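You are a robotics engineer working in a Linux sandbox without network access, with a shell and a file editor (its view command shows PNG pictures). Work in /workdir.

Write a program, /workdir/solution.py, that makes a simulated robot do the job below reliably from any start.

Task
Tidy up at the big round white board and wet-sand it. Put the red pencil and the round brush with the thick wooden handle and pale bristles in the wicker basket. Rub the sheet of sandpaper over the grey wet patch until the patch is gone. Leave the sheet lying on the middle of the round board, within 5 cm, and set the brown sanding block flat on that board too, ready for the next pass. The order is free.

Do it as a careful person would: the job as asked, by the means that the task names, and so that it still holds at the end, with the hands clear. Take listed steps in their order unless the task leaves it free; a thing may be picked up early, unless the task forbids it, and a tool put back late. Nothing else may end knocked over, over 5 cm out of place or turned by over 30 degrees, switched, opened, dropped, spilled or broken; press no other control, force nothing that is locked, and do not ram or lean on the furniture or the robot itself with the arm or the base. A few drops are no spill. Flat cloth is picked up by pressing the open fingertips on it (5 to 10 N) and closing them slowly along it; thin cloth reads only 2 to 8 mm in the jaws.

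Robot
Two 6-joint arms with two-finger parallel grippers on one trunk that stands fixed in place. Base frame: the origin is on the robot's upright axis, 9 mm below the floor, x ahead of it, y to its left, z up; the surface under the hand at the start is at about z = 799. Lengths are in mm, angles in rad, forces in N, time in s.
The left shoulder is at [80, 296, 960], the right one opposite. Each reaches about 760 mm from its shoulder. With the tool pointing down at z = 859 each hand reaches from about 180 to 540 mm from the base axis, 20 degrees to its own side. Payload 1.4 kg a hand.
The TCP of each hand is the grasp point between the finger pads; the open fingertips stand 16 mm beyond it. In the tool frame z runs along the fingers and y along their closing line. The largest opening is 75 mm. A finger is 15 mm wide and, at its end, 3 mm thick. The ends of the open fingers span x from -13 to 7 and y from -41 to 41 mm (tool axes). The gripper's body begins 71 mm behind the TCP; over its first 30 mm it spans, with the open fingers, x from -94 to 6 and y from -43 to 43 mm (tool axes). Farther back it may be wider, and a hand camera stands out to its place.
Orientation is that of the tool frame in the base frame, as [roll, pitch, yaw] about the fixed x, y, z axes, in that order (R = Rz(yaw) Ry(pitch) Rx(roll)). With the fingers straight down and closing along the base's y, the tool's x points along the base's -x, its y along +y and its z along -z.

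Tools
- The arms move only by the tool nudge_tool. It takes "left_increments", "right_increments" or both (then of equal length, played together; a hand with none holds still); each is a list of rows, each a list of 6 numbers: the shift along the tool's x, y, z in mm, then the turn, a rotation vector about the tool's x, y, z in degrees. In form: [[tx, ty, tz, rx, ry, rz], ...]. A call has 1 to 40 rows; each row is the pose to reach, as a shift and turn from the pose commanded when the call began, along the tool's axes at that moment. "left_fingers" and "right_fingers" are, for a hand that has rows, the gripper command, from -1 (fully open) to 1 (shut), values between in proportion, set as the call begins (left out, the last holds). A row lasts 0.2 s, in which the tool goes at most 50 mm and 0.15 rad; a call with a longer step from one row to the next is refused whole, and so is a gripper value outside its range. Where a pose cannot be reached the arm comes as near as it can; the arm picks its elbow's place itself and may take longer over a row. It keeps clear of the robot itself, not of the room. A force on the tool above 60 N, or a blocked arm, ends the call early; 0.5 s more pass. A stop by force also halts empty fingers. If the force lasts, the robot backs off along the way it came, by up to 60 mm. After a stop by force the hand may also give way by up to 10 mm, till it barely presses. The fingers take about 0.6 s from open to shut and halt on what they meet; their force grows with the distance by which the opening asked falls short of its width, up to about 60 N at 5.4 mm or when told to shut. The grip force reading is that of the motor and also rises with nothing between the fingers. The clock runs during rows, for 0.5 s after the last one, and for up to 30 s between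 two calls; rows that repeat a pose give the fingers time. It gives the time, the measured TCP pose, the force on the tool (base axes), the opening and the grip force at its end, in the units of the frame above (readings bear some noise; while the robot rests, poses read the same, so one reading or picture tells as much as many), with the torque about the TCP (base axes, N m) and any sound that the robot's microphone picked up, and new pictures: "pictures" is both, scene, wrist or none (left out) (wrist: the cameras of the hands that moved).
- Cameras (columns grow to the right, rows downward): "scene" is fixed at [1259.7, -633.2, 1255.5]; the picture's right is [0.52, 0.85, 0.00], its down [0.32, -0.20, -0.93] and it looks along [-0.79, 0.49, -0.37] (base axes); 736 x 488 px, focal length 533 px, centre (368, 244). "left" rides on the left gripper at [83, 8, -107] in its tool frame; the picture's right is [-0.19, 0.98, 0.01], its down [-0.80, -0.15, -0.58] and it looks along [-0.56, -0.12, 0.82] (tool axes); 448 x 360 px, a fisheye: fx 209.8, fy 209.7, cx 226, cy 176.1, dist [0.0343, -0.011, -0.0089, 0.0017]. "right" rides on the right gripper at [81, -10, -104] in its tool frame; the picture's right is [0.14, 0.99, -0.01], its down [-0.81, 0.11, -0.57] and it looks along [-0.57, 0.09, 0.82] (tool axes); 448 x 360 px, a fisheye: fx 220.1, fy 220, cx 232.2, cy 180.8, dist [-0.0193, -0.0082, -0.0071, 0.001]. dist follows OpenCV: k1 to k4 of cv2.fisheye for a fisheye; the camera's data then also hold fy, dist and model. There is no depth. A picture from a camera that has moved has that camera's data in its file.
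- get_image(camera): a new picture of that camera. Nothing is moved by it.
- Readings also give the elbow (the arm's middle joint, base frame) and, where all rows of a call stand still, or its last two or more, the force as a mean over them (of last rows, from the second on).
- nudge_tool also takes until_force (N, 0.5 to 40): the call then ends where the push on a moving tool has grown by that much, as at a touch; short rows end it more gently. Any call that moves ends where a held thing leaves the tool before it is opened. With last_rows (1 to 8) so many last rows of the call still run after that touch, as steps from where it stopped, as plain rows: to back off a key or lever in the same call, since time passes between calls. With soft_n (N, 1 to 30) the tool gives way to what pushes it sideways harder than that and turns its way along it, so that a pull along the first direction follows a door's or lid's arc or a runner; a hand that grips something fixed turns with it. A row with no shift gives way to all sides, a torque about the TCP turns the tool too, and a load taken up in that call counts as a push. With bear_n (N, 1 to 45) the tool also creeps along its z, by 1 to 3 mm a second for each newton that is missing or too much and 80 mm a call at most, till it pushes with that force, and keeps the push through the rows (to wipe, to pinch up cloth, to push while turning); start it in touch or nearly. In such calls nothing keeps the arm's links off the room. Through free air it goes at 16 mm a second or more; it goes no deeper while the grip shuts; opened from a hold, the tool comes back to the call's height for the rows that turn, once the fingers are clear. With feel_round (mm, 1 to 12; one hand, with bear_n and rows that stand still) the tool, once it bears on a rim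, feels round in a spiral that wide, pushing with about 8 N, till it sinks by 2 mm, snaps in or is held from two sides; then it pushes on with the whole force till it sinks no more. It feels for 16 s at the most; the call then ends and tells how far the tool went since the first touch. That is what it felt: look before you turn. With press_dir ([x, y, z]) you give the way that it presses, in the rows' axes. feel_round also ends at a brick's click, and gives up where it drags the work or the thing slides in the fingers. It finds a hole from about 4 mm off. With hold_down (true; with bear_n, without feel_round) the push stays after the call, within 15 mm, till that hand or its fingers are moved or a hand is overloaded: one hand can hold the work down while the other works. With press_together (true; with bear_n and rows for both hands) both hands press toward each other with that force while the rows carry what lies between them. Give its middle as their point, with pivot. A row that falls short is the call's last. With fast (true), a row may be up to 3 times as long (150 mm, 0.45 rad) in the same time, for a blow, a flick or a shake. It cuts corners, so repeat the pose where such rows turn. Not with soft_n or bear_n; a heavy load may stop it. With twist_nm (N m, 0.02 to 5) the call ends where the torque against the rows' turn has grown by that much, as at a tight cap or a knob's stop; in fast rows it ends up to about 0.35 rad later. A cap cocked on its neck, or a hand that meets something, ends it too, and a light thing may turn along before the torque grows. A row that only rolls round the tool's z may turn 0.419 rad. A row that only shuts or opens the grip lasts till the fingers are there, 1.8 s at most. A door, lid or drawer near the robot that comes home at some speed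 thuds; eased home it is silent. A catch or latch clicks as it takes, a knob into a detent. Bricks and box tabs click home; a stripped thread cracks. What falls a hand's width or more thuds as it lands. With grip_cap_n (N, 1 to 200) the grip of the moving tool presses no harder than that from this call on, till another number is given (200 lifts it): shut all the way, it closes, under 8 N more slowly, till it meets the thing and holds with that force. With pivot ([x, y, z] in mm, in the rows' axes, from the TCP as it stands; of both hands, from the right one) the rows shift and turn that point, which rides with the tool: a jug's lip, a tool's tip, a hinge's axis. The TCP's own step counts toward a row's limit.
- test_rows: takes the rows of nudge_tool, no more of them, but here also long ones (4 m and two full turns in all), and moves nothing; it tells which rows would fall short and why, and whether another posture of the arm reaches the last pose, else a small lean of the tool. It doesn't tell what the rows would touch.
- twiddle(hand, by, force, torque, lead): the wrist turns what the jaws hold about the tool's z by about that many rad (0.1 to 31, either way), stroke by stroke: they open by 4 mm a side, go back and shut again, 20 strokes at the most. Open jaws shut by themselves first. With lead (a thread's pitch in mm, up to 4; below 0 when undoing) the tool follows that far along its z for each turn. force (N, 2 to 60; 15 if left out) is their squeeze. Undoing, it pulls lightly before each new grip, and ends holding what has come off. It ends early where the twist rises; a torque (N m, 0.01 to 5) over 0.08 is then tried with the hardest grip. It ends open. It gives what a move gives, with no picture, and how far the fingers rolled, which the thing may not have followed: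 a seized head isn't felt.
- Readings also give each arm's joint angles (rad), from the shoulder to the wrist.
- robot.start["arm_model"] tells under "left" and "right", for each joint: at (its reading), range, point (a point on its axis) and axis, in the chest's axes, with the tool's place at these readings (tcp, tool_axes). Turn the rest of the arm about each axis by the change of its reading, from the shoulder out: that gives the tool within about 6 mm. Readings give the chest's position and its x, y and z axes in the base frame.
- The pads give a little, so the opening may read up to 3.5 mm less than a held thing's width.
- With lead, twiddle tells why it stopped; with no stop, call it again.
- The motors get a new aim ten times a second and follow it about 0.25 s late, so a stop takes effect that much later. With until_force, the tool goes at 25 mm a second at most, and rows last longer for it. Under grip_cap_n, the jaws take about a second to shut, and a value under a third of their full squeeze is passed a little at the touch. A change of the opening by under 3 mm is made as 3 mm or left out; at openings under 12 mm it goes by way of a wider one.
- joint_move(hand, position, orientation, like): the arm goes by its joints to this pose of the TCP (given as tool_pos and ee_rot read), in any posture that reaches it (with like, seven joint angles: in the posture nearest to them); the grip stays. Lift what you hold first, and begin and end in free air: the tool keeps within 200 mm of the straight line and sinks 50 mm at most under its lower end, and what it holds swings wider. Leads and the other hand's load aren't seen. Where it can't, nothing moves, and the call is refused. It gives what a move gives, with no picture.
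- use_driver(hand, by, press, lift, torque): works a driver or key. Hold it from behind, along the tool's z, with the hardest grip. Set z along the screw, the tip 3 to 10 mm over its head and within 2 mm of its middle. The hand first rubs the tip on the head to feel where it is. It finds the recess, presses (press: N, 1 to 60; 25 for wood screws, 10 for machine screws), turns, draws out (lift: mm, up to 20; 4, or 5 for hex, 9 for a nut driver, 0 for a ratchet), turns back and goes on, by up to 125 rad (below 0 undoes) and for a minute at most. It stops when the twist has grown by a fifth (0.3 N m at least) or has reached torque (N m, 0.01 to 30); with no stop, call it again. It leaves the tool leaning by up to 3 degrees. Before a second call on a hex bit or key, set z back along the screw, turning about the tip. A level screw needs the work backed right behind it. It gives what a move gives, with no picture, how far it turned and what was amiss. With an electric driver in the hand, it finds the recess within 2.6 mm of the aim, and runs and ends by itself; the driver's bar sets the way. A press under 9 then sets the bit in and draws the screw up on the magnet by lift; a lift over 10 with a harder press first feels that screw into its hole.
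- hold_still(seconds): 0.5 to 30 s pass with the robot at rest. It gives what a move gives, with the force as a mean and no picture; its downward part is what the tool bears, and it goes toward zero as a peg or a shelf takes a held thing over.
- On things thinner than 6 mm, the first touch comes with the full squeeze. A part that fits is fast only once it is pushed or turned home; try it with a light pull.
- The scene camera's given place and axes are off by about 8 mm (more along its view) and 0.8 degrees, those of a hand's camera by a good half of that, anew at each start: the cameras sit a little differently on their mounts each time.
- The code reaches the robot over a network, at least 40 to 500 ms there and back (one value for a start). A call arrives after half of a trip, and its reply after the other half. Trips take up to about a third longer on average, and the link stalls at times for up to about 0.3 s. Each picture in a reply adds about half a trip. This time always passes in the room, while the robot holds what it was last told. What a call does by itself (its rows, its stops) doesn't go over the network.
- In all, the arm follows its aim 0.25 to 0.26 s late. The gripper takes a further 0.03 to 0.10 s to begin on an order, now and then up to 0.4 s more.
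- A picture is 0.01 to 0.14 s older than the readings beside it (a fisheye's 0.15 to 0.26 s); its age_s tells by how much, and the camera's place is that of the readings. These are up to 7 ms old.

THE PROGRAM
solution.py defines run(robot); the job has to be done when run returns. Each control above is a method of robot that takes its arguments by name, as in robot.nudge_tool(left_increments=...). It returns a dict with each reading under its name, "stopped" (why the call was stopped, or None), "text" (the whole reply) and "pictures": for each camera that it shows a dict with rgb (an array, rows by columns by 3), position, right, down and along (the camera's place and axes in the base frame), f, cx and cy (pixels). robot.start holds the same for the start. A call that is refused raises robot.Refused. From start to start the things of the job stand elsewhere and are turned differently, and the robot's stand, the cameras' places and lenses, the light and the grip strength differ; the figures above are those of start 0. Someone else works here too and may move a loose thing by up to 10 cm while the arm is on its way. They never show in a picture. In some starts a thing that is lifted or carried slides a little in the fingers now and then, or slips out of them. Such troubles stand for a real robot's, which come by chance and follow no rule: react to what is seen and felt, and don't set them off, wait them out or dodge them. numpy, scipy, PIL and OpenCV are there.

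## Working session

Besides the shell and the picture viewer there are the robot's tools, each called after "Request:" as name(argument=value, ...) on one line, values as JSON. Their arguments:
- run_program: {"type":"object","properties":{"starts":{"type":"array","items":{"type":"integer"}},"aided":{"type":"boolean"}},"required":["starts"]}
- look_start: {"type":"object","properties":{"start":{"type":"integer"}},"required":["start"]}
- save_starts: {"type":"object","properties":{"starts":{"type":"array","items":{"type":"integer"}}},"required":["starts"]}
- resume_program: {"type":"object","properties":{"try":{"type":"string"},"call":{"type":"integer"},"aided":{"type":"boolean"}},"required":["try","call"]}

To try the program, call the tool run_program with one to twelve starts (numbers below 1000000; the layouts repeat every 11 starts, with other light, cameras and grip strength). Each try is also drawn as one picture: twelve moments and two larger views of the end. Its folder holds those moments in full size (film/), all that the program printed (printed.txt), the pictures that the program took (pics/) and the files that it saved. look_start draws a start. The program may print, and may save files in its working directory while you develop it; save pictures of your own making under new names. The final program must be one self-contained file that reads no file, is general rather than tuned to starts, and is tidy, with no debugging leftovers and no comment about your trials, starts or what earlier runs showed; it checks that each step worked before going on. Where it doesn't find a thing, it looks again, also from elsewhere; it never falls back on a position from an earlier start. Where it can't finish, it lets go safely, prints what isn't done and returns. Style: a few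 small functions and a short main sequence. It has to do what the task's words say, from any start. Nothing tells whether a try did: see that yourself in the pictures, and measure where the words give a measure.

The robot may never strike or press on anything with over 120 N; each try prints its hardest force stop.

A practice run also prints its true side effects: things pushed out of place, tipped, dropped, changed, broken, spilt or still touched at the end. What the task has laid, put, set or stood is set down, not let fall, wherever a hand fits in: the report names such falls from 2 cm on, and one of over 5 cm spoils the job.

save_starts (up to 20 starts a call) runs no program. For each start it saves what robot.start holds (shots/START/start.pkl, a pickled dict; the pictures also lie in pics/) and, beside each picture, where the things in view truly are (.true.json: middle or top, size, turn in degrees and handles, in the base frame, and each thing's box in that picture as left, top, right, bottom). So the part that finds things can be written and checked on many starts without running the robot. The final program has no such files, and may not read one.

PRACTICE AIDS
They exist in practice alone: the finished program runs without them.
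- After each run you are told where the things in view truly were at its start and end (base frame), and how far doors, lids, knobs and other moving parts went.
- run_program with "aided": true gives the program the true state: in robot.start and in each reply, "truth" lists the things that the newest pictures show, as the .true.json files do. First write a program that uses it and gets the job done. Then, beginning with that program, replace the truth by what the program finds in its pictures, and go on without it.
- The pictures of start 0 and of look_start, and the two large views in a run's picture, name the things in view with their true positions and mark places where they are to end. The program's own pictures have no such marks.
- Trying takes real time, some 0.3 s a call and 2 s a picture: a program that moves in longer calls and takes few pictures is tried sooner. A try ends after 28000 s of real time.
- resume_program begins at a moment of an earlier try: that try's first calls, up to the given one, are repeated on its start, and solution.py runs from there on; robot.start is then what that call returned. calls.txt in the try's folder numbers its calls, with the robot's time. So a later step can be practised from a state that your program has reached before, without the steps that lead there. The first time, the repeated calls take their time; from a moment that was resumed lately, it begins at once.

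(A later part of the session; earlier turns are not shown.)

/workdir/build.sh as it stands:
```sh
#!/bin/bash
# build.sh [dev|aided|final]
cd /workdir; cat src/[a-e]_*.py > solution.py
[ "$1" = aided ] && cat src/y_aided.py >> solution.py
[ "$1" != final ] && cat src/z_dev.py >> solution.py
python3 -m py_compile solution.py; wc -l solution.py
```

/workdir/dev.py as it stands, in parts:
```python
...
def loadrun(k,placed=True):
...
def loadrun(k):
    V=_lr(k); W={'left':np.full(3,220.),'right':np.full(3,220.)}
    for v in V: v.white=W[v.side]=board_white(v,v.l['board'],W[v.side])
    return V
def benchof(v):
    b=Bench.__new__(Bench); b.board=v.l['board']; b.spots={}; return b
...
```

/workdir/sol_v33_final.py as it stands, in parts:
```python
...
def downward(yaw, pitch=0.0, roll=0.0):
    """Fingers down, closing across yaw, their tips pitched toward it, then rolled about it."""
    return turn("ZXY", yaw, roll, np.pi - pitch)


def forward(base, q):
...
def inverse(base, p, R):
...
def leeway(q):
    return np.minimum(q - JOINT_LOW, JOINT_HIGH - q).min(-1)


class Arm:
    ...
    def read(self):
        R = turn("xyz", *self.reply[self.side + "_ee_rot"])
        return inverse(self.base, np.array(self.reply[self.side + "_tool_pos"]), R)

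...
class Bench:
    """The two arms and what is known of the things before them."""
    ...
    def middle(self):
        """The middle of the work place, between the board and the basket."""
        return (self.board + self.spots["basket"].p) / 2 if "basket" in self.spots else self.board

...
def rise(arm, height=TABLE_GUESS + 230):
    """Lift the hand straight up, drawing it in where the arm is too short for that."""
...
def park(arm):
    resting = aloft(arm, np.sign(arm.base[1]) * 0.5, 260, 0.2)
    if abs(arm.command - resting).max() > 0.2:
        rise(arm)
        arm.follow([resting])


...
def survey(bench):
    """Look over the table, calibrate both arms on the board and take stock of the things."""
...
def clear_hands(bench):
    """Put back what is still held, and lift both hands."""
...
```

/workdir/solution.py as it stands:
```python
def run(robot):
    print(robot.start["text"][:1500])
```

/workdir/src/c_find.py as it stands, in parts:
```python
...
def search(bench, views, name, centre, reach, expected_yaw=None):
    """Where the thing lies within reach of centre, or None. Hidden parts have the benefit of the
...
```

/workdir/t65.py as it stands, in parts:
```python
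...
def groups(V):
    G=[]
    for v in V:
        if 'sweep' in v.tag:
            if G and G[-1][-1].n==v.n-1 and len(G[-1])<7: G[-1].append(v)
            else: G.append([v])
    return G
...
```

View /workdir/my/a.png

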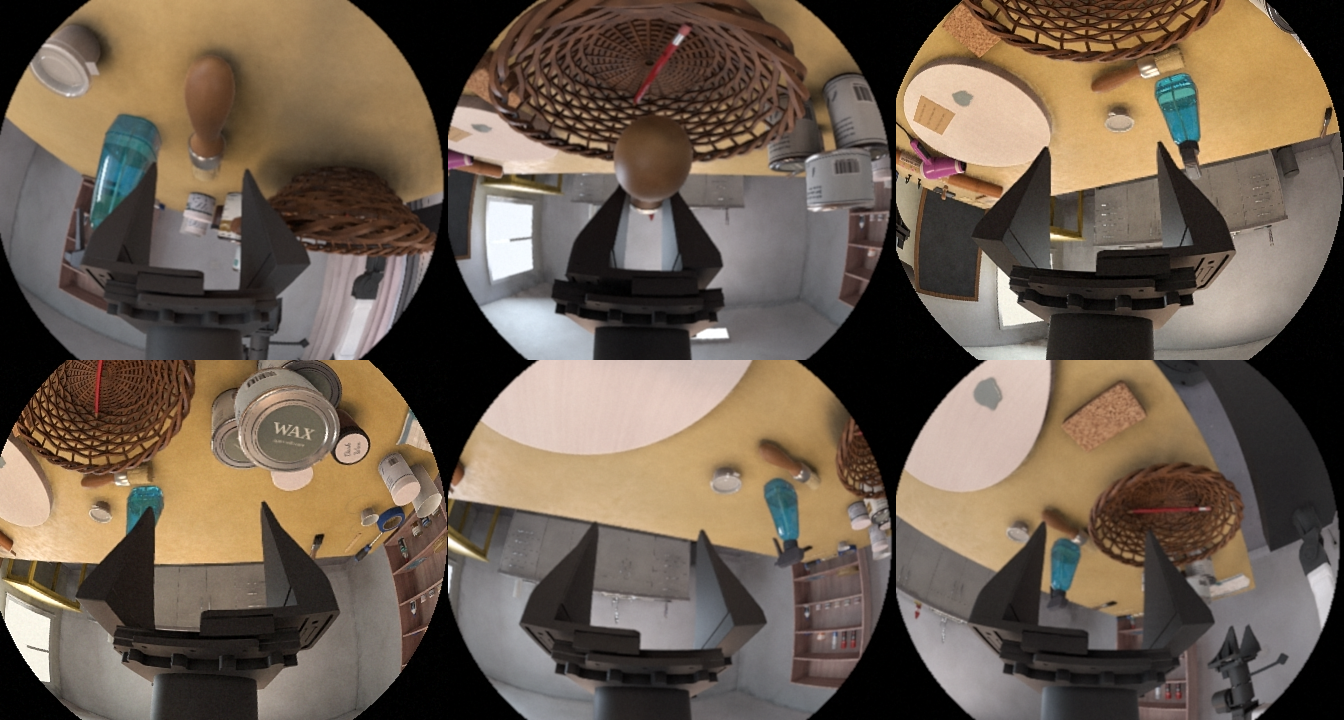

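Request:
resume_program(try="033_start2006", call=80)

```text
start 2006: the program ran to its end; ended at 124 s after 0 calls; force stops 0; side effects: wax brush is still touched; pencil is still touched; picture: runs/035_start2006/film.png
truly, at the start (base frame, mm): pencil middle [511.0, -191.0, 823.0], turned 156.0 degrees; wicker basket middle [367.0, 125.0, 840.0], turned 87.0 degrees; round wax brush middle [565.0, -26.0, 813.0], turned 79.0 degrees; 220-grit sandpaper middle [363.0, -387.0, 820.0], its own corners [[424.0, -454.0, 819.0], [417.0, -314.0, 819.0], [302.0, -320.0, 819.0], [309.0, -459.0, 819.0]], 100% lying open; round board middle [476.0, -355.0, 806.0], turned 89.0 degrees; sanding block middle [323.0, -84.0, 809.0], turned 175.0 degrees; wax tin middle [404.0, 363.0, 926.0], turned 81.0 degrees; wax tin lid middle [403.0, 363.0, 959.0], turned 81.0 degrees; top coat tin lid middle [382.0, 400.0, 894.0], turned 69.0 degrees; top coat tin middle [382.0, 400.0, 843.0], turned 69.0 degrees; wood primer tin lid middle [464.0, 328.0, 894.0], turned 47.0 degrees; wood primer tin middle [464.0, 328.0, 843.0], turned 47.0 degrees; teal paint jar lid middle [559.0, 418.0, 850.0], turned 71.0 degrees; dark wax jar lid middle [480.0, 505.0, 861.0], turned -162.0 degrees; teal paint jar middle [559.0, 418.0, 824.0], turned 71.0 degrees; dark wax jar middle [480.0, 505.0, 830.0], turned -162.0 degrees
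truly, at the end (base frame, mm): pencil middle [347.0, 135.0, 824.0], turned -26.0 degrees; wicker basket middle [353.0, 129.0, 840.0], turned 90.0 degrees; round wax brush middle [342.0, 128.0, 843.0], turned -15.0 degrees; 220-grit sandpaper middle [363.0, -387.0, 820.0], its own corners [[424.0, -454.0, 820.0], [417.0, -314.0, 819.0], [302.0, -319.0, 820.0], [309.0, -459.0, 819.0]], 100% lying open; round board middle [476.0, -355.0, 806.0], turned 89.0 degrees; sanding block middle [323.0, -84.0, 809.0], turned 175.0 degrees; wax tin lid middle [403.0, 363.0, 959.0], turned 81.0 degrees; top coat tin lid middle [382.0, 400.0, 894.0], turned 69.0 degrees; wax tin middle [404.0, 363.0, 926.0], turned 81.0 degrees; top coat tin middle [382.0, 400.0, 843.0], turned 69.0 degrees; wood primer tin middle [464.0, 328.0, 843.0], turned 47.0 degrees; wood primer tin lid middle [464.0, 328.0, 894.0], turned 47.0 degrees; dark wax jar lid middle [480.0, 505.0, 861.0], turned -162.0 degrees; dark wax jar middle [480.0, 505.0, 830.0], turned -162.0 degrees; spray bottle middle [654.0, 117.0, 870.0], turned 89.0 degrees; teal paint jar lid middle [559.0, 418.0, 850.0], turned 71.0 degrees
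truly, parts that move: dryer heat switch slides from 0 (shut) to 14 (open) mm: 14 at the start, 14 to 14 on the way, 14 at the end; dryer speed switch slides from 0 (shut) to 14 (open) mm: 0 at the start, 0 to 0 on the way, 0 at the end; spray trigger turns from 0 (shut) to 18 (open) degrees: -0 at the start, -0 to -0 on the way, -0 at the end
t: 124.2
left_tool_pos: [287.5, 425.4, 1049.5]
left_ee_rot: [3.14, 0.197, -2.644]
left_contact_force: [2.8, 1.3, 1.7]
left_ft_torque: [-0.02, 0.05, -0.01]
left_width: 75.0
left_gripper_force: 0.1
left_joint angles: [-0.503, -0.026, 0.0, 1.557, 1.414, 1.573, -0.003]
left_elbow: [72.1, 306.0, 1224.3]
right_tool_pos: [323.9, 140.0, 852.8]
right_ee_rot: [-3.129, 0.756, 2.936]
right_contact_force: [2.2, 4.4, 4.1]
right_ft_torque: [-0.03, 0.14, 0.03]
right_width: 23.4
right_gripper_force: 51.2
right_joint angles: [1.189, 0.946, 0.0, 1.012, 1.037, 2.314, 1.344]
right_elbow: [147.1, -82.9, 1114.0]
right hand out of reach, approached as far as the arm can: row 1 (row 1: the arm would meet the robot's body; short by 5.0 mm and 0.0 rad)
right joints allow a turn about the tool's z of: [0.698, -3.491]
chest position: [0.0, 0.1, 960.0]
chest axes: [[1.0, 0.0, 0.0], [0.0, 1.0, 0.0], [0.0, 0.0, 1.0]]
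```

```bash
cd /workdir && bash build.sh dev && cat >> solution.py <<'EOF'

def _run(robot):
    b = Bench(robot); b.surveys = 1
    clear_hands(b); survey(b); print(b.done)
    park(b.left); a = b.right
    p0, R0 = forward(a.base, a.command)
    def ok(p, R):
        row = np.r_[(p - p0) @ R0, Rotation.from_matrix(R0.T @ R).as_rotvec(degrees=True)]
        t = robot.test_rows(right_increments=[row.tolist()])["text"]
        return "body" not in t, t
    for y, z, pitch in ((140, 850, .756), (140, 820, .756), (140, 870, .756), (140, 890, .756), (140, 910, .756), (140, 940, .756), (-20, 820, .5), (-20, 820, .2), (-20, 900, .5), (-20, 1000, .5), (-100, 820, .5)):
        R = downward(0.0, pitch); lo, hi = 200, 400
        for _ in range(6):
            mid = (lo + hi) / 2; good, t = ok(np.array([mid, y, z]), R)
            lo, hi = (lo, mid) if good else (mid, hi)
        p = np.array([hi, y, z]); print(p, pitch, 'camera ball', p + R @ [90, 0, -114], 'leeway %.2f' % leeway(inverse(a.base, p, R)), t[:110].replace('\n', ' '))
EOF
```

```text
1222 solution.py
```

Request:
resume_program(try="033_start2006", call=94)

```text
start 2006: the program ran to its end; ended at 192 s after 83 calls; force stops 0; side effects: none; picture: runs/036_start2006/film.png
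truly, at the start (base frame, mm): pencil middle [511.0, -191.0, 823.0], turned 156.0 degrees; wicker basket middle [367.0, 125.0, 840.0], turned 87.0 degrees; round wax brush middle [565.0, -26.0, 813.0], turned 79.0 degrees; 220-grit sandpaper middle [363.0, -387.0, 820.0], its own corners [[424.0, -454.0, 819.0], [417.0, -314.0, 819.0], [302.0, -320.0, 819.0], [309.0, -459.0, 819.0]], 100% lying open; round board middle [476.0, -355.0, 806.0], turned 89.0 degrees; sanding block middle [323.0, -84.0, 809.0], turned 175.0 degrees; wax tin middle [404.0, 363.0, 926.0], turned 81.0 degrees; wax tin lid middle [403.0, 363.0, 959.0], turned 81.0 degrees; top coat tin lid middle [382.0, 400.0, 894.0], turned 69.0 degrees; top coat tin middle [382.0, 400.0, 843.0], turned 69.0 degrees; wood primer tin lid middle [464.0, 328.0, 894.0], turned 47.0 degrees; wood primer tin middle [464.0, 328.0, 843.0], turned 47.0 degrees; teal paint jar lid middle [559.0, 418.0, 850.0], turned 71.0 degrees; dark wax jar lid middle [480.0, 505.0, 861.0], turned -162.0 degrees; teal paint jar middle [559.0, 418.0, 824.0], turned 71.0 degrees; dark wax jar middle [480.0, 505.0, 830.0], turned -162.0 degrees
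truly, at the end (base frame, mm): pencil middle [347.0, 134.0, 824.0], turned -26.0 degrees; wicker basket middle [353.0, 129.0, 840.0], turned 90.0 degrees; round wax brush middle [572.0, 66.0, 812.0], turned 92.0 degrees; 220-grit sandpaper middle [363.0, -387.0, 820.0], its own corners [[424.0, -454.0, 820.0], [417.0, -314.0, 819.0], [302.0, -319.0, 820.0], [309.0, -459.0, 819.0]], 100% lying open; round board middle [476.0, -355.0, 806.0], turned 89.0 degrees; sanding block middle [323.0, -84.0, 809.0], turned 175.0 degrees; wax tin lid middle [403.0, 363.0, 959.0], turned 81.0 degrees; top coat tin lid middle [382.0, 400.0, 894.0], turned 69.0 degrees; wax tin middle [404.0, 363.0, 926.0], turned 81.0 degrees; top coat tin middle [382.0, 400.0, 843.0], turned 69.0 degrees; wood primer tin lid middle [464.0, 328.0, 894.0], turned 47.0 degrees; dark wax jar lid middle [480.0, 505.0, 861.0], turned -162.0 degrees; wood primer tin middle [464.0, 328.0, 843.0], turned 47.0 degrees; dark wax jar middle [480.0, 505.0, 830.0], turned -162.0 degrees; teal paint jar lid middle [559.0, 418.0, 850.0], turned 71.0 degrees; teal paint jar middle [559.0, 418.0, 824.0], turned 71.0 degrees
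truly, parts that move: spray trigger turns from 0 (shut) to 18 (open) degrees: -0 at the start, -0 to -0 on the way, -0 at the end; dryer heat switch slides from 0 (shut) to 14 (open) mm: 14 at the start, 14 to 14 on the way, 14 at the end; dryer speed switch slides from 0 (shut) to 14 (open) mm: 0 at the start, 0 to 0 on the way, 0 at the end
{'pencil'}
[203.1 140.  850. ] 0.756 camera ball [ 59.4 140.  871.2] leeway 0.65 every row is in reach
[325. 140. 820.] 0.756 camera ball [181.3 140.  841.2] leeway 0.81 right hand would fall short: row 1 (row 1: the arm would meet the robot's body; short by 17.0 mm and 0.052 rad
[203.1 140.  870. ] 0.756 camera ball [ 59.4 140.  891.2] leeway 0.58 every row is in reach
[203.1 140.  890. ] 0.756 camera ball [ 59.4 140.  911.2] leeway 0.52 every row is in reach
[203.1 140.  910. ] 0.756 camera ball [ 59.4 140.  931.2] leeway 0.45 every row is in reach
[203.1 140.  940. ] 0.756 camera ball [ 59.4 140.  961.2] leeway 0.33 every row is in reach
[203.1 -20.  820. ] 0.5 camera ball [ 69.5 -20.  876.9] leeway 0.78 every row is in reach
[203.1 -20.  820. ] 0.2 camera ball [ 92.3 -20.  913.8] leeway 0.90 every row is in reach
[203.1 -20.  900. ] 0.5 camera ball [ 69.5 -20.  956.9] leeway 0.71 every row is in reach
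[ 203.1  -20.  1000. ] 0.5 camera ball [  69.5  -20.  1056.9] leeway 0.31 every row is in reach
[ 203.1 -100.   820. ] 0.5 camera ball [  69.5 -100.   876.9] leeway 0.46 every row is in reach
```

```bash
cd /workdir && grep "^# search" runs/036_start2006/out.txt; echo; for n in pencil brush; do echo $n; cat runs/0{20,21,29,30,31,32,34}_start*/out.txt | grep "^# search $n v[0-9]* reach 70 " | awk '{print $8, ($9=="NONE"?"N":"Y")}' | sort | uniq -c | awk '{printf "%s%s×%s ",$2,$3,$1}'; echo; done
```

```text
# search basket v2 reach 700 fit 0.75 [345.9 136.3 835.5] 7 from centre [-121.9  490.6]
# search sheet v2 reach 520 fit 0.71 [ 355.9 -385.6  815.5] 93 from centre [ -50.9 -276.6]
# search pencil v2 reach 70 fit 0.63 [355.6 129.7 808.5] 155 from centre [ 9.7 -6.6]
# search brush v2 reach 70 fit 0.35 NONE
# search brush v2 reach 520 fit 0.64 [573.3  60.9 809.5] 82 from centre [166.5 169.9]
# search block v2 reach 520 fit 0.53 [318.4 -80.3 805.5] 175 from centre [-88.4  28.8]

pencil
0.05N×1 0.06N×1 0.07N×1 0.10N×2 0.12N×1 0.14N×2 0.15N×2 0.16N×6 0.17N×2 0.18N×7 0.19N×2 0.20N×3 0.21N×1 0.22N×6 0.23N×6 0.24N×5 0.25N×5 0.26N×2 0.27N×7 0.29N×2 0.32N×1 0.33N×2 0.62Y×1 0.64Y×1 0.67Y×1 0.69Y×1 0.71Y×1 0.75Y×2 0.76Y×2 0.77Y×1 0.78Y×4 0.79Y×1 0.80Y×6 0.81Y×2 0.82Y×8 0.83Y×8 0.84Y×13 0.85Y×9 0.86Y×5 0.87Y×1 
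brush
0.09N×1 0.12N×1 0.13N×2 0.14N×2 0.15N×3 0.16N×6 0.17N×4 0.18N×9 0.19N×5 0.20N×4 0.21N×7 0.22N×1 0.23N×2 0.24N×5 0.25N×5 0.26N×3 0.27N×1 0.28N×5 0.29N×4 0.32N×1 0.34N×1 0.35N×1 0.36N×1 0.66Y×2 0.67Y×2 0.68Y×1 0.69Y×1 0.70Y×1 0.71Y×2 0.72Y×3 0.73Y×5 0.74Y×7 0.75Y×4 0.76Y×3 0.77Y×11 0.78Y×7 0.79Y×5 0.80Y×5 0.81Y×5 0.82Y×3 
```

```bash
cd /workdir && bash build.sh dev && cat >> solution.py <<'EOF'

def _run(robot):
    import re
    b = Bench(robot); a = b.right
    rise(a); park(a)
    p0, R0 = forward(a.base, a.command)
    def short(p, R):
        rows = [np.r_[(pp - p0) @ R0, Rotation.from_matrix(R0.T @ R).as_rotvec(degrees=True)].tolist() for pp in (np.r_[380, p[1], 980], np.r_[380, p[1:]], p)]
        t = robot.test_rows(right_increments=rows)["text"]
        m = re.search(r"row 3: ([^;]*); short by (\S+)", t)
        return '  .  ' if not m else ('B' if 'body' in m[1] else '?') + '%3.0f ' % float(m[2])
    for y, pitch in ((140, .756), (-50, .756), (-50, 0.2), (-50, -0.3)):
        R = downward(0.0, pitch); print(y, pitch, R @ [90, 0, -114], R @ [-44, 0, -170])
        for z in (920, 880, 860, 840, 820, 800):
            print(z, ''.join(short(np.array([x, y, z]), R) for x in range(180, 361, 20)))
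EOF
cat > t66.py <<'EOF'
exec(open('t65.py').read().split("def one(d)")[0])
def one(d):
    k=d[5:8]+'_'+d.split('start')[1]; V=loadrun(k); g=groups(V)[-1]; b=benchof(g[-1]); ST['mask']=None
    b.spots={'basket':search(b,g,'basket',b.board,700)}; out=[]; at=[]
    for n in STOWED:
        search(b,g,n,b.spots['basket'].p,70); out.append(ST['m'])
        s=search(b,g,n,b.middle(),520); out.append(ST['m']); at.append(s and s.p.round())
    return k,out,at
if __name__=='__main__':
    np.set_printoptions(precision=2)
    R=Pool(2).map(one,sorted(sum([glob.glob('runs/%03d_start*'%int(a)) for a in sys.argv[1:]],[])))
    A=np.array([r[1] for r in R]); print('pencil in, out, brush in, out\n',np.percentile(A,[0,10,50,90,100],0))
    for k,o,at in R:
        if max(o[1::2])>0.38: print(k,np.array(o),at)
EOF
time python3 t66.py 21 29 30 31 32 34
```

```text
1222 solution.py
pencil in, out, brush in, out
 [[0.11 0.08 0.52 0.33]
 [0.39 0.33 0.64 0.34]
 [0.51 0.33 0.75 0.39]
 [0.67 0.36 0.8  0.46]
 [0.78 0.4  0.83 0.48]]
021_115 [0.6  0.33 0.72 0.46] [None, array([266., 150., 814.])]
021_117 [0.5  0.34 0.64 0.43] [None, array([212., 122., 816.])]
021_118 [0.57 0.33 0.76 0.47] [None, array([458.,  79., 805.])]
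021_120 [0.42 0.35 0.74 0.47] [None, array([ 464., -617.,  802.])]
021_121 [0.63 0.35 0.78 0.44] [None, array([231., 169., 814.])]
021_122 [0.28 0.33 0.65 0.41] [None, None]
029_140 [0.36 0.08 0.74 0.38] [None, None]
029_141 [0.78 0.35 0.81 0.39] [None, None]
029_142 [0.51 0.39 0.78 0.48] [None, array([ 205., -324.,  802.])]
029_143 [0.51 0.36 0.67 0.4 ] [None, None]
029_144 [0.31 0.33 0.76 0.42] [None, None]
029_145 [0.49 0.34 0.77 0.39] [None, None]
029_147 [0.61 0.35 0.75 0.39] [None, None]
029_149 [0.68 0.33 0.74 0.44] [None, array([245., 240., 806.])]
029_150 [0.41 0.33 0.63 0.43] [None, array([ 515., -476.,  840.])]
030_152 [0.55 0.33 0.78 0.45] [None, array([ 632., -488.,  811.])]
030_154 [0.5  0.33 0.62 0.4 ] [None, None]
030_155 [0.55 0.33 0.76 0.44] [None, array([ 270., -733.,  834.])]
030_156 [0.52 0.33 0.77 0.4 ] [None, None]
030_157 [0.6  0.33 0.76 0.45] [None, array([ 498., -548.,  833.])]
030_158 [0.5  0.35 0.64 0.38] [None, None]
030_160 [0.54 0.34 0.8  0.43] [None, array([248., 215., 806.])]
031_160 [0.48 0.34 0.81 0.46] [None, array([ 266., -318.,  806.])]
031_163 [0.5  0.33 0.77 0.41] [None, None]
031_167 [0.7  0.33 0.69 0.46] [None, array([264., 244., 812.])]
031_168 [0.43 0.34 0.8  0.41] [None, None]
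031_169 [0.6  0.35 0.65 0.38] [None, None]
031_170 [0.75 0.35 0.77 0.38] [None, None]
031_171 [0.54 0.3  0.83 0.48] [None, array([ 538., -481.,  831.])]
032_173 [0.11 0.33 0.71 0.42] [None, None]
032_174 [0.51 0.33 0.75 0.42] [None, array([254., 315., 810.])]
032_175 [0.58 0.33 0.7  0.4 ] [None, None]
032_176 [0.51 0.35 0.78 0.4 ] [None, None]
032_178 [0.61 0.33 0.81 0.47] [None, array([260., 233., 813.])]
032_180 [0.74 0.34 0.72 0.39] [None, None]
034_2006 [0.41 0.33 0.75 0.39] [None, None]
034_2009 [0.27 0.4  0.52 0.38] [None, None]
real	2m43.544s
user	5m2.237s
sys	0m6.472s
```

Request:
resume_program(try="033_start2006", call=94)

```text
start 2006: the program ran to its end; ended at 175 s after 242 calls; force stops 0; side effects: none; picture: runs/037_start2006/film.png
truly, at the start (base frame, mm): pencil middle [511.0, -191.0, 823.0], turned 156.0 degrees; wicker basket middle [367.0, 125.0, 840.0], turned 87.0 degrees; round wax brush middle [565.0, -26.0, 813.0], turned 79.0 degrees; 220-grit sandpaper middle [363.0, -387.0, 820.0], its own corners [[424.0, -454.0, 819.0], [417.0, -314.0, 819.0], [302.0, -320.0, 819.0], [309.0, -459.0, 819.0]], 100% lying open; round board middle [476.0, -355.0, 806.0], turned 89.0 degrees; sanding block middle [323.0, -84.0, 809.0], turned 175.0 degrees; wax tin middle [404.0, 363.0, 926.0], turned 81.0 degrees; wax tin lid middle [403.0, 363.0, 959.0], turned 81.0 degrees; top coat tin lid middle [382.0, 400.0, 894.0], turned 69.0 degrees; top coat tin middle [382.0, 400.0, 843.0], turned 69.0 degrees; wood primer tin lid middle [464.0, 328.0, 894.0], turned 47.0 degrees; wood primer tin middle [464.0, 328.0, 843.0], turned 47.0 degrees; teal paint jar lid middle [559.0, 418.0, 850.0], turned 71.0 degrees; dark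 wax jar lid middle [480.0, 505.0, 861.0], turned -162.0 degrees; teal paint jar middle [559.0, 418.0, 824.0], turned 71.0 degrees; dark wax jar middle [480.0, 505.0, 830.0], turned -162.0 degrees
truly, at the end (base frame, mm): pencil middle [347.0, 134.0, 824.0], turned -26.0 degrees; wicker basket middle [353.0, 129.0, 840.0], turned 90.0 degrees; round wax brush middle [572.0, 66.0, 812.0], turned 92.0 degrees; 220-grit sandpaper middle [363.0, -387.0, 820.0], its own corners [[424.0, -454.0, 820.0], [417.0, -314.0, 819.0], [302.0, -319.0, 820.0], [309.0, -459.0, 819.0]], 100% lying open; round board middle [476.0, -355.0, 806.0], turned 89.0 degrees; sanding block middle [323.0, -84.0, 809.0], turned 175.0 degrees; wax tin lid middle [403.0, 363.0, 959.0], turned 81.0 degrees; top coat tin lid middle [382.0, 400.0, 894.0], turned 69.0 degrees; wax tin middle [404.0, 363.0, 926.0], turned 81.0 degrees; top coat tin middle [382.0, 400.0, 843.0], turned 69.0 degrees; wood primer tin lid middle [464.0, 328.0, 894.0], turned 47.0 degrees; dark wax jar lid middle [480.0, 505.0, 861.0], turned -162.0 degrees; wood primer tin middle [464.0, 328.0, 843.0], turned 47.0 degrees; dark wax jar middle [480.0, 505.0, 830.0], turned -162.0 degrees; dryer heat switch middle [377.0, -624.0, 814.0], slid to 14.0 (shut 0.0, open 14.0); teal paint jar lid middle [559.0, 418.0, 850.0], turned 71.0 degrees
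truly, parts that move: spray trigger turns from 0 (shut) to 18 (open) degrees: -0 at the start, -0 to -0 on the way, -0 at the end; dryer heat switch slides from 0 (shut) to 14 (open) mm: 14 at the start, 14 to 14 on the way, 14 at the end
140 0.756 [-143.7    0.    21.2] [-84.6   0.  153.9]
920   .    .    .    .    .    .    .    .    .    .  
880   .    .    .    .    .    .    .    .    .    .  
860   .    .    .    .    .    .    .    .    .    .  
840 B  5   .    .    .    .    .    .    .    .    .  
820 B145 B125 B105 B 84 B 65 B 44 B 25 B  4   .    .  
800 B145 B125 B105 B 84 B 65 B 44 B 25 B  4   .    .  
-50 0.756 [-143.7    0.    21.2] [-84.6   0.  153.9]
920   .    .    .    .    .    .    .    .    .    .  
880   .    .    .    .    .    .    .    .    .    .  
860   .    .    .    .    .    .    .    .    .    .  
840 B119 B 13 B  8 B 53   .  B 19   .    .    .    .  
820 B141 B122 B101 B 81 B 61 B 41 B 21   .    .    .  
800 B141 B122 B101 B 81 B 61 B 41 B 21   .    .    .  
-50 0.2 [-110.9    0.    93.8] [  9.3   0.  175.4]
920   .    .    .    .    .    .    .    .    .    .  
880   .    .    .    .    .    .    .    .    .    .  
860   .    .    .    .    .    .    .    .    .    .  
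840   .    .    .    .    .    .    .    .    .    .  
820   .    .    .    .    .    .    .    .    .    .  
800   .    .    .    .    .    .    .    .    .    .  
-50 -0.3 [-52.3   0.  135.5] [ 92.3   0.  149.4]
920   .    .    .    .    .    .    .    .    .    .  
880   .    .    .    .    .    .    .    .    .    .  
860   .    .    .    .    .    .    .    .    .    .  
840   .    .    .    .    .    .    .    .    .    .  
820   .    .    .    .    .    .    .    .    .    .  
800   .    .    .    .    .    .    .    .    .    .
```

```bash
cd /workdir && cat build.sh && wc -l src/* && cat src/a_arm.py src/b_view.py
```

```text
#!/bin/bash
# build.sh [dev|aided|final]
cd /workdir; cat src/[a-e]_*.py > solution.py
[ "$1" = aided ] && cat src/y_aided.py >> solution.py
[ "$1" != final ] && cat src/z_dev.py >> solution.py
python3 -m py_compile solution.py; wc -l solution.py
  203 src/a_arm.py
  167 src/b_view.py
  176 src/c_find.py
  187 src/d_plan.py
  429 src/e_steps.py
   60 src/z_dev.py
 1222 total
"""Tidy up at the round board and wet-sand it.

The hand cameras do all the finding; the fingertips and the board's rim calibrate them.
Lengths are in mm, angles in rad and forces in N. A pose is a position and a rotation matrix.
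"""
from collections import namedtuple
from contextlib import suppress

import cv2
import numpy as np
from scipy import ndimage
from scipy.optimize import least_squares
from scipy.spatial.transform import Rotation

UP = np.array([0.0, 0.0, 1.0])
TABLE_GUESS = 799.0
BOARD_RADIUS, BOARD_HEIGHT = 228.5, 25.0
BASKET_WALL = np.array([[78.0, 5.0], [135.0, 88.0]])  # radius and height of its foot and rim
BASKET_RADIUS, BASKET_FLOOR = 143.0, 14.0
STOWED = ("pencil", "brush")  # what goes in the basket

# The things to carry. holds: where they may be gripped, from the middle along the length; tips:
# height of the fingertips over the support; gap: opening before the grip; jaws: openings that
# mean "held"; roll: largest lean of the hand about the length, in degrees.
Item = namedtuple("Item", "length width height holds tips gap jaws roll")
ITEMS = {
    "pencil": Item(172, 8, 8, holds=(-20, 0, 20), tips=0, gap=36, jaws=(3, 12), roll=0),
    "brush": Item(178, 38, 38, holds=(-41, -8, 30), tips=0, gap=64, jaws=(17, 45), roll=40),
    "block": Item(110, 62, 30, holds=(-20, 0, 20), tips=6, gap=75, jaws=(52, 69), roll=10),
}


class Trouble(Exception):
    """A step did not work."""


# ---------------------------------------------------------------- arms

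UPPER_ARM, FOREARM, FOREARM_KINK, WRIST = 264.0, 252.3, 0.2401, 73.9
WRIST_TO_TCP = np.array([44.0, 0.0, 166.4])
JOINT_LOW = np.array([-2.5, -1.5, 0.52, -1.52, -1.5, -2.04])
JOINT_HIGH = np.array([2.5, 2.0, 3.0, 1.52, 1.5, 2.04])
STIFFNESS = np.array([80.0, 80.0, 80.0, 10.0, 10.0, 10.0]) * 1000  # N mm / rad
FINGERTIPS = np.array([[5.6, -39.0, 16.0], [5.6, 39.0, 16.0]])  # the corners that a camera sees


def turn(axes, *angles):
    angles = np.stack(np.broadcast_arrays(*angles), -1)
    matrices = Rotation.from_euler(axes, angles.reshape(-1, len(axes))).as_matrix()
    return matrices.reshape(angles.shape[:-1] + (3, 3))


def heading(yaw):
    return np.stack([np.cos(yaw), np.sin(yaw), np.zeros_like(yaw)], -1)


def apart(a, b):
    """Level distance."""
    return np.linalg.norm((a - b)[..., :2], axis=-1)


def downward(yaw, pitch=0.0, roll=0.0):
    """Fingers down, closing across yaw, their tips pitched toward it, then rolled about it."""
    return turn("ZXY", yaw, roll, np.pi - pitch)


def forward(base, q):
    q = np.moveaxis(q, -1, 0)
    slopes = q[1], q[1] + q[2] - FOREARM_KINK, q[1] + q[2] + q[3]
    links = list(zip((UPPER_ARM, FOREARM, WRIST), slopes))
    out = 20 + sum(length * np.sin(slope) for length, slope in links)
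    up = sum(length * np.cos(slope) for length, slope in links)
    R = turn("Z", q[0]) @ turn("YXZ", slopes[2], q[4], q[5])
    return base + heading(q[0]) * out[..., None] + UP * up[..., None] + R @ WRIST_TO_TCP, R


def inverse(base, p, R):
    x, y, z = np.moveaxis(p - R @ WRIST_TO_TCP - base, -1, 0)
    swing = np.arctan2(y, x)
    M = turn("Z", -swing) @ R
    slope = np.arctan2(M[..., 0, 2], M[..., 2, 2]) % (2 * np.pi)
    out, up = np.hypot(x, y) - 20 - WRIST * np.sin(slope), z - WRIST * np.cos(slope)
    cosine = (out ** 2 + up ** 2 - UPPER_ARM ** 2 - FOREARM ** 2) / (2 * UPPER_ARM * FOREARM)
    bend = np.arccos(np.clip(cosine, -1, 1))
    shoulder = np.arctan2(out, up) - np.arctan2(np.sin(bend), UPPER_ARM / FOREARM + np.cos(bend))
    elbow = bend + FOREARM_KINK
    return np.stack([swing, shoulder, elbow, slope - shoulder - elbow,
                     -np.arcsin(M[..., 1, 2]), np.arctan2(M[..., 1, 0], M[..., 1, 1])], -1)


def leeway(q):
    return np.minimum(q - JOINT_LOW, JOINT_HIGH - q).min(-1)


class Arm:
    """One arm. Its true joint angles are taken to be the read ones plus self.offset."""

    def __init__(self, robot, side):
        self.robot, self.side, self.reply = robot, side, robot.start
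        x, y, _ = robot.start["arm_model"][side]["point"][0]
        self.base = np.array([x, y, 0.0]) + robot.start["chest position"]
        self.command = self.read()
        self.offset = self.usual_offset = np.zeros(6)
        self.lens_shift = np.zeros(3)
        self.white = np.full(3, 220.0)
        self.load = None

    def read(self):
        R = turn("xyz", *self.reply[self.side + "_ee_rot"])
        return inverse(self.base, np.array(self.reply[self.side + "_tool_pos"]), R)

    def pose(self):
        return forward(self.base, self.read() + self.offset)

    def opening(self):
        return self.reply[self.side + "_width"]

    def bearing(self, p):
        return np.arctan2(p[1] - self.base[1], p[0] - self.base[0])

    def exact(self, p, R):
        return inverse(self.base, p, R) - self.offset

    def joints(self, p, R, margin=0.0):
        """Angles for a pose; the fingers lean outward as far as is needed to reach it."""
        bearing = self.bearing(p)
        q = self.exact(p, turn("ZYZ", bearing, -np.arange(0, 1.2, 0.01), -bearing) @ R)
        within = leeway(q * [1, 1, 1, 1, 1, 0]) > margin
        if not within.any():
            raise Trouble("out of reach")
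        return q[within.argmax()]

    def pushing(self, q, force):
        """The command with which the soft joints, standing at q, exert this force."""
        levers = (forward(self.base, q + 1e-4 * np.eye(6))[0] - forward(self.base, q)[0]) / 1e-4
        return q + levers @ force / STIFFNESS

    def follow(self, path, pace=35.0, gap=None, rest=0):
        """Pass through these joint angles at pace mm a row at the most, then rest some rows."""
        rows = [self.command]
        for q in np.clip(path, JOINT_LOW, JOINT_HIGH):
            p, R = forward(self.base, np.linspace(rows[-1], q, 9))
            shift = np.linalg.norm(np.diff(p, axis=0), axis=1).max()
            angle = Rotation.from_matrix(R[1:] @ R[:-1].transpose(0, 2, 1)).magnitude().max()
            count = int(8 * max(shift / pace, angle / 0.12)) + 1
            rows += list(np.linspace(rows[-1], q, count + 1)[1:])
        rows = rows[1:] + rows[-1:] * rest
        for first in range(0, len(rows), 40):
            self.send(np.array(rows[first:first + 40]), gap)

    def send(self, rows, gap=None, **order):
        (p0, R0), (p, R) = forward(self.base, self.command), forward(self.base, rows)
        steps = np.c_[(p - p0) @ R0, Rotation.from_matrix(R0.T @ R).as_rotvec(degrees=True)]
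        order[self.side + "_increments"] = steps.tolist()
        if gap is not None:
            order[self.side + "_fingers"] = float(np.clip(1 - gap / 37.5, -1, 1))
        try:
            self.reply = self.robot.nudge_tool(**order)
        except self.robot.Refused as refusal:
            raise Trouble(f"a move was refused: {refusal}") from refusal
        self.command = rows[-1]
        if self.reply["stopped"] or "out of reach" in self.reply["text"]:
            self.command = self.read()
            raise Trouble(self.reply["stopped"] or "the arm fell short")

    def snap(self):
        self.send(self.command[None], pictures="wrist")
        return View(self, self.reply["pictures"][self.side])

    def grip(self, gap):
        self.follow([self.command], gap=gap, rest=4)

    def sink(self, p, R, way=UP, give=5.0):
        """Go on down toward p in small steps, steering onto the line that leaves p this way, till
        the hand is there, or stands still and trails its command by give mm more than in free
        air. Tells how far over p it is."""
        aim = forward(self.base, self.command + self.offset)[0]
        here, free_lag, stalls = self.pose()[0], 8.0, []
        for _ in range(40):
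            if not stalls:
                aim += np.clip(0.4 * (p + way * (here - p)[2] - here), -4, 4)
            aim -= 5 * (UP if stalls else way)
            self.follow([self.joints(aim, R)])
            before, here = here, self.pose()[0]
            drop, lag = before[2] - here[2], here[2] - aim[2]
            if drop > 3.5:
                free_lag = np.clip(lag, 8, 14)
            stalls = stalls + [drop] if lag > free_lag + 1 else []
            stands = len(stalls) > 1 and sum(stalls[-2:]) < 2 and lag > free_lag + give
            if stands or lag > 28 or here[2] < p[2] + 2:
                break
        return here[2] - p[2]

    def settle(self, p, R, within=2.0):
        """Go to a pose nearby and steer out the level error that the joints' friction leaves."""
        aim = p.copy()
        for _ in range(4):
            self.follow([self.joints(aim, R)], pace=15)
            if apart(p, self.pose()[0]) < within:
                break
            aim[:2] += np.clip(0.8 * (p - self.pose()[0])[:2], -8, 8)


# ---------------------------------------------------------------- hand cameras

class View:
    """A picture of a hand camera, with the means to go between its pixels and the room."""

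    def __init__(self, arm, picture):
        self.base, self.q, self.opening = arm.base, arm.read(), arm.opening()
        self.rgb = picture["rgb"].astype(np.float32)
        self.focal = np.array([picture["f"], picture["fy"]])
        self.middle = np.array([picture["cx"], picture["cy"]])
        self.bulge = np.r_[picture["dist"][::-1], 1.0]
        p, R = forward(self.base, self.q)
        self.lens = (picture["position"] - p) @ R
        self.mount = R.T @ np.array([picture["right"], picture["down"], picture["along"]]).T
        self.shift_lens(arm.lens_shift)
        self.place(arm.offset)

    def shift_lens(self, shift):
        self.lens = self.lens + shift
        self.clear = self.unhidden()

    def place(self, offset):
        self.p, self.R = forward(self.base, self.q + offset)
        self.eye = self.p + self.R @ self.lens

    def tool_pixels(self, points):
        ray = (points - self.lens) @ self.mount
        across = np.hypot(ray[..., 0], ray[..., 1]) + 1e-9
        angle = np.minimum(np.arctan2(across, ray[..., 2]), 1.4)
        scale = angle * np.polyval(self.bulge, angle ** 2) / across
        return ray[..., :2] * scale[..., None] * self.focal + self.middle

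    def pixels(self, points):
        return self.tool_pixels((points - self.p) @ self.R)

    def unhidden(self):
        """1 where the picture shows the room, 0 on the hand and outside the lens's circle."""
        rows, columns = np.indices(self.rgb.shape[:2])
        rim = np.hypot(columns - self.middle[0], rows - self.middle[1])
        clear = (rim < 0.48 * self.rgb.shape[1]).astype(np.uint8)
        finger = np.array([[7, 0, 16], [7, 3, 16], [-13, 0, 16], [7, 0, -60], [7, 28, -50],
                           [7, 28, -62], [-92, 0, -55], [-92, 15, -55]]) + [0, self.opening / 2, 0]
        body = np.array([[x, y, z] for x in (-94, 6) for y in (-50, 0, 50) for z in (-58, -150)])
        for part in (finger, finger * [1, -1, 1], body):
            cv2.fillConvexPoly(clear, cv2.convexHull(self.tool_pixels(part).astype(np.int32)), 0)
        return cv2.erode(clear, np.ones((7, 7), np.uint8), borderValue=0).astype(np.float32)


def sample(image, pixels):
    pixels = pixels.astype(np.float32)
    return cv2.remap(image, pixels[..., 0], pixels[..., 1], cv2.INTER_LINEAR)


def blur(image, sigma):
    return cv2.GaussianBlur(image, (0, 0), sigma)


def level_grid(centre, half, cell):
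    """Points of a level square; x grows along its rows and y down its columns."""
    x, y = np.meshgrid(*[np.arange(-(half // cell), half // cell + 1) * cell] * 2)
    return centre + np.stack([x, y, np.zeros_like(x)], -1)


def lens_error(views):
    """How far the lens sits from its given place, by where the open fingertips show."""
    view, brightest = views[0], blur(np.max([v.rgb.max(2) for v in views], 0), 0.8)
    seen = []
    for tip in FINGERTIPS:
        points = level_grid(tip, 16, 0.5)
        shade = sample(brightest, view.tool_pixels(points))
        blobs, _ = ndimage.label(shade < np.percentile(shade, [1, 70]).mean())
        finger = points[blobs == blobs.flat[shade.argmin()]]
        seen.append(finger[np.argsort(-finger[:, 0])[:12]].mean(0))
    scale = apart(*FINGERTIPS) / apart(*seen)
    error = FINGERTIPS.mean(0) + scale * (view.lens - np.mean(seen, 0)) - view.lens
    return error if np.linalg.norm(error) < 22 else np.zeros(3)


def paleness(view):
    return blur(np.log(view.rgb[..., 1] + view.rgb[..., 2] + 16), 0.8)


def board_white(view, board, otherwise):
    """The board's colour in this picture."""
    points = level_grid(board, BOARD_RADIUS, 10)
    at = view.pixels(points)
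    shown = (sample(view.clear, at) > 0.9) & (apart(points, board) < BOARD_RADIUS - 15)
    return np.percentile(sample(view.rgb, at)[shown], 70, 0) if shown.sum() > 60 else otherwise


def board_guesses(views):
    """The middles of the discs that stand out palest from what is round them, best first."""
    points = level_grid(views[0].base * [1, 1, 0] + UP * (TABLE_GUESS + BOARD_HEIGHT), 1100, 8)
    radius = apart(level_grid(UP, 310, 8), UP) - BOARD_RADIUS
    pixels = [view.pixels(points) for view in views]
    weights = [sample(view.clear, at) for view, at in zip(views, pixels)]
    total = sum(w * sample(paleness(v), at) for v, at, w in zip(views, pixels, weights))
    seen, means, cover = (sum(weights) > 0.5).astype(np.float32), [], 1.0
    mosaic = np.exp(3 * total / np.maximum(sum(weights), 0.5)) * seen
    for band in (radius < -20, (radius > 20) & (radius < 80)):
        kernel = band / band.sum()
        share = cv2.filter2D(seen, -1, kernel)
        means.append(cv2.filter2D(mosaic, -1, kernel) / np.maximum(share, 0.01))
        cover = np.minimum(cover, share)
    score = (means[0] - means[1]) * (cover > 0.5) * (apart(points, views[0].base) < 800)
    for _ in range(4):
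        guess = points.reshape(-1, 3)[score.argmax()]
        score[apart(points, guess) < 60] = 0
        yield guess


def rim_marks(view, board, reach):
    """Points of the board's rim, their outward normals in the picture, and the pixels within
    reach along these at which the picture darkens most."""
    out = heading(np.linspace(0, 2 * np.pi, 120, endpoint=False))
    points = board + BOARD_RADIUS * out
    at = view.pixels(points)
    normal = (view.pixels(points + np.cross(UP, out)) - at) @ [[0, 1], [-1, 0]]
    normal /= np.linalg.norm(normal, axis=1, keepdims=True) + 1e-9
    line = at[:, None] + normal[:, None] * np.arange(-reach - 1, reach + 1.1, 0.25)[:, None]
    shade = sample(paleness(view), line)
    fall = (shade[:, :-8] - shade[:, 8:]) * sample(view.clear, line)[:, 4:-4]
    fall *= np.exp(2 * (shade[:, :-8] - shade.max(1, keepdims=True)))
    good = (fall.max(1) > 0.06) & (sample(view.clear, at[None])[0] > 0.9)
    return points[good], normal[good], line[np.arange(len(line)), fall.argmax(1) + 4][good]


def fit_rim(views, board, offset, doubt, reaches):
    """The joint offsets and the board's middle with which the rim lands where the views show it.
    doubt: how far off each joint, the TCP and the board may be."""
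    base, q = views[0].base, np.array([view.q for view in views])
    tcp = forward(base, q + offset)[0]

    def misfit(change):
        errors = []
        for view, (points, normal, edge) in zip(views, marks):
            view.place(offset + change[:6])
            error = ((view.pixels(points - found + board + change[6:]) - edge) * normal).sum(1)
            errors.append(0.7 * np.arctan(error * 4 / reach))
        drift = (forward(base, q + offset + change[:6])[0] - tcp).ravel()
        return np.concatenate([*errors, change[:6] / doubt[0], drift / doubt[1],
                               change[6:] / doubt[2]])

    change = np.zeros(9)
    for reach in reaches:
        found = board + change[6:]
        for view in views:
            view.place(offset + change[:6])
        marks = [rim_marks(view, found, reach) for view in views]
        change = least_squares(misfit, change, x_scale=[0.01] * 6 + [3] * 3, max_nfev=12).x
    for view in views:
        view.place(offset + change[:6])
    return offset + change[:6], board + change[6:]


def find_board(views):
    """The middle of the board's top: the first guess that leads to a rim seen in the views."""
    for guess in board_guesses(views):
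        board, hits = fit_rim(views, guess, np.zeros(6), (0.04, 10, 100), (30, 20, 12, 8, 5))[1], 0
        for view in views:
            points, _, edge = rim_marks(view, board, 8)
            hits += (apart(view.pixels(points), edge) < 1.2).sum()
        if hits > 110:
            return board
    raise Trouble("the board was not found")
```

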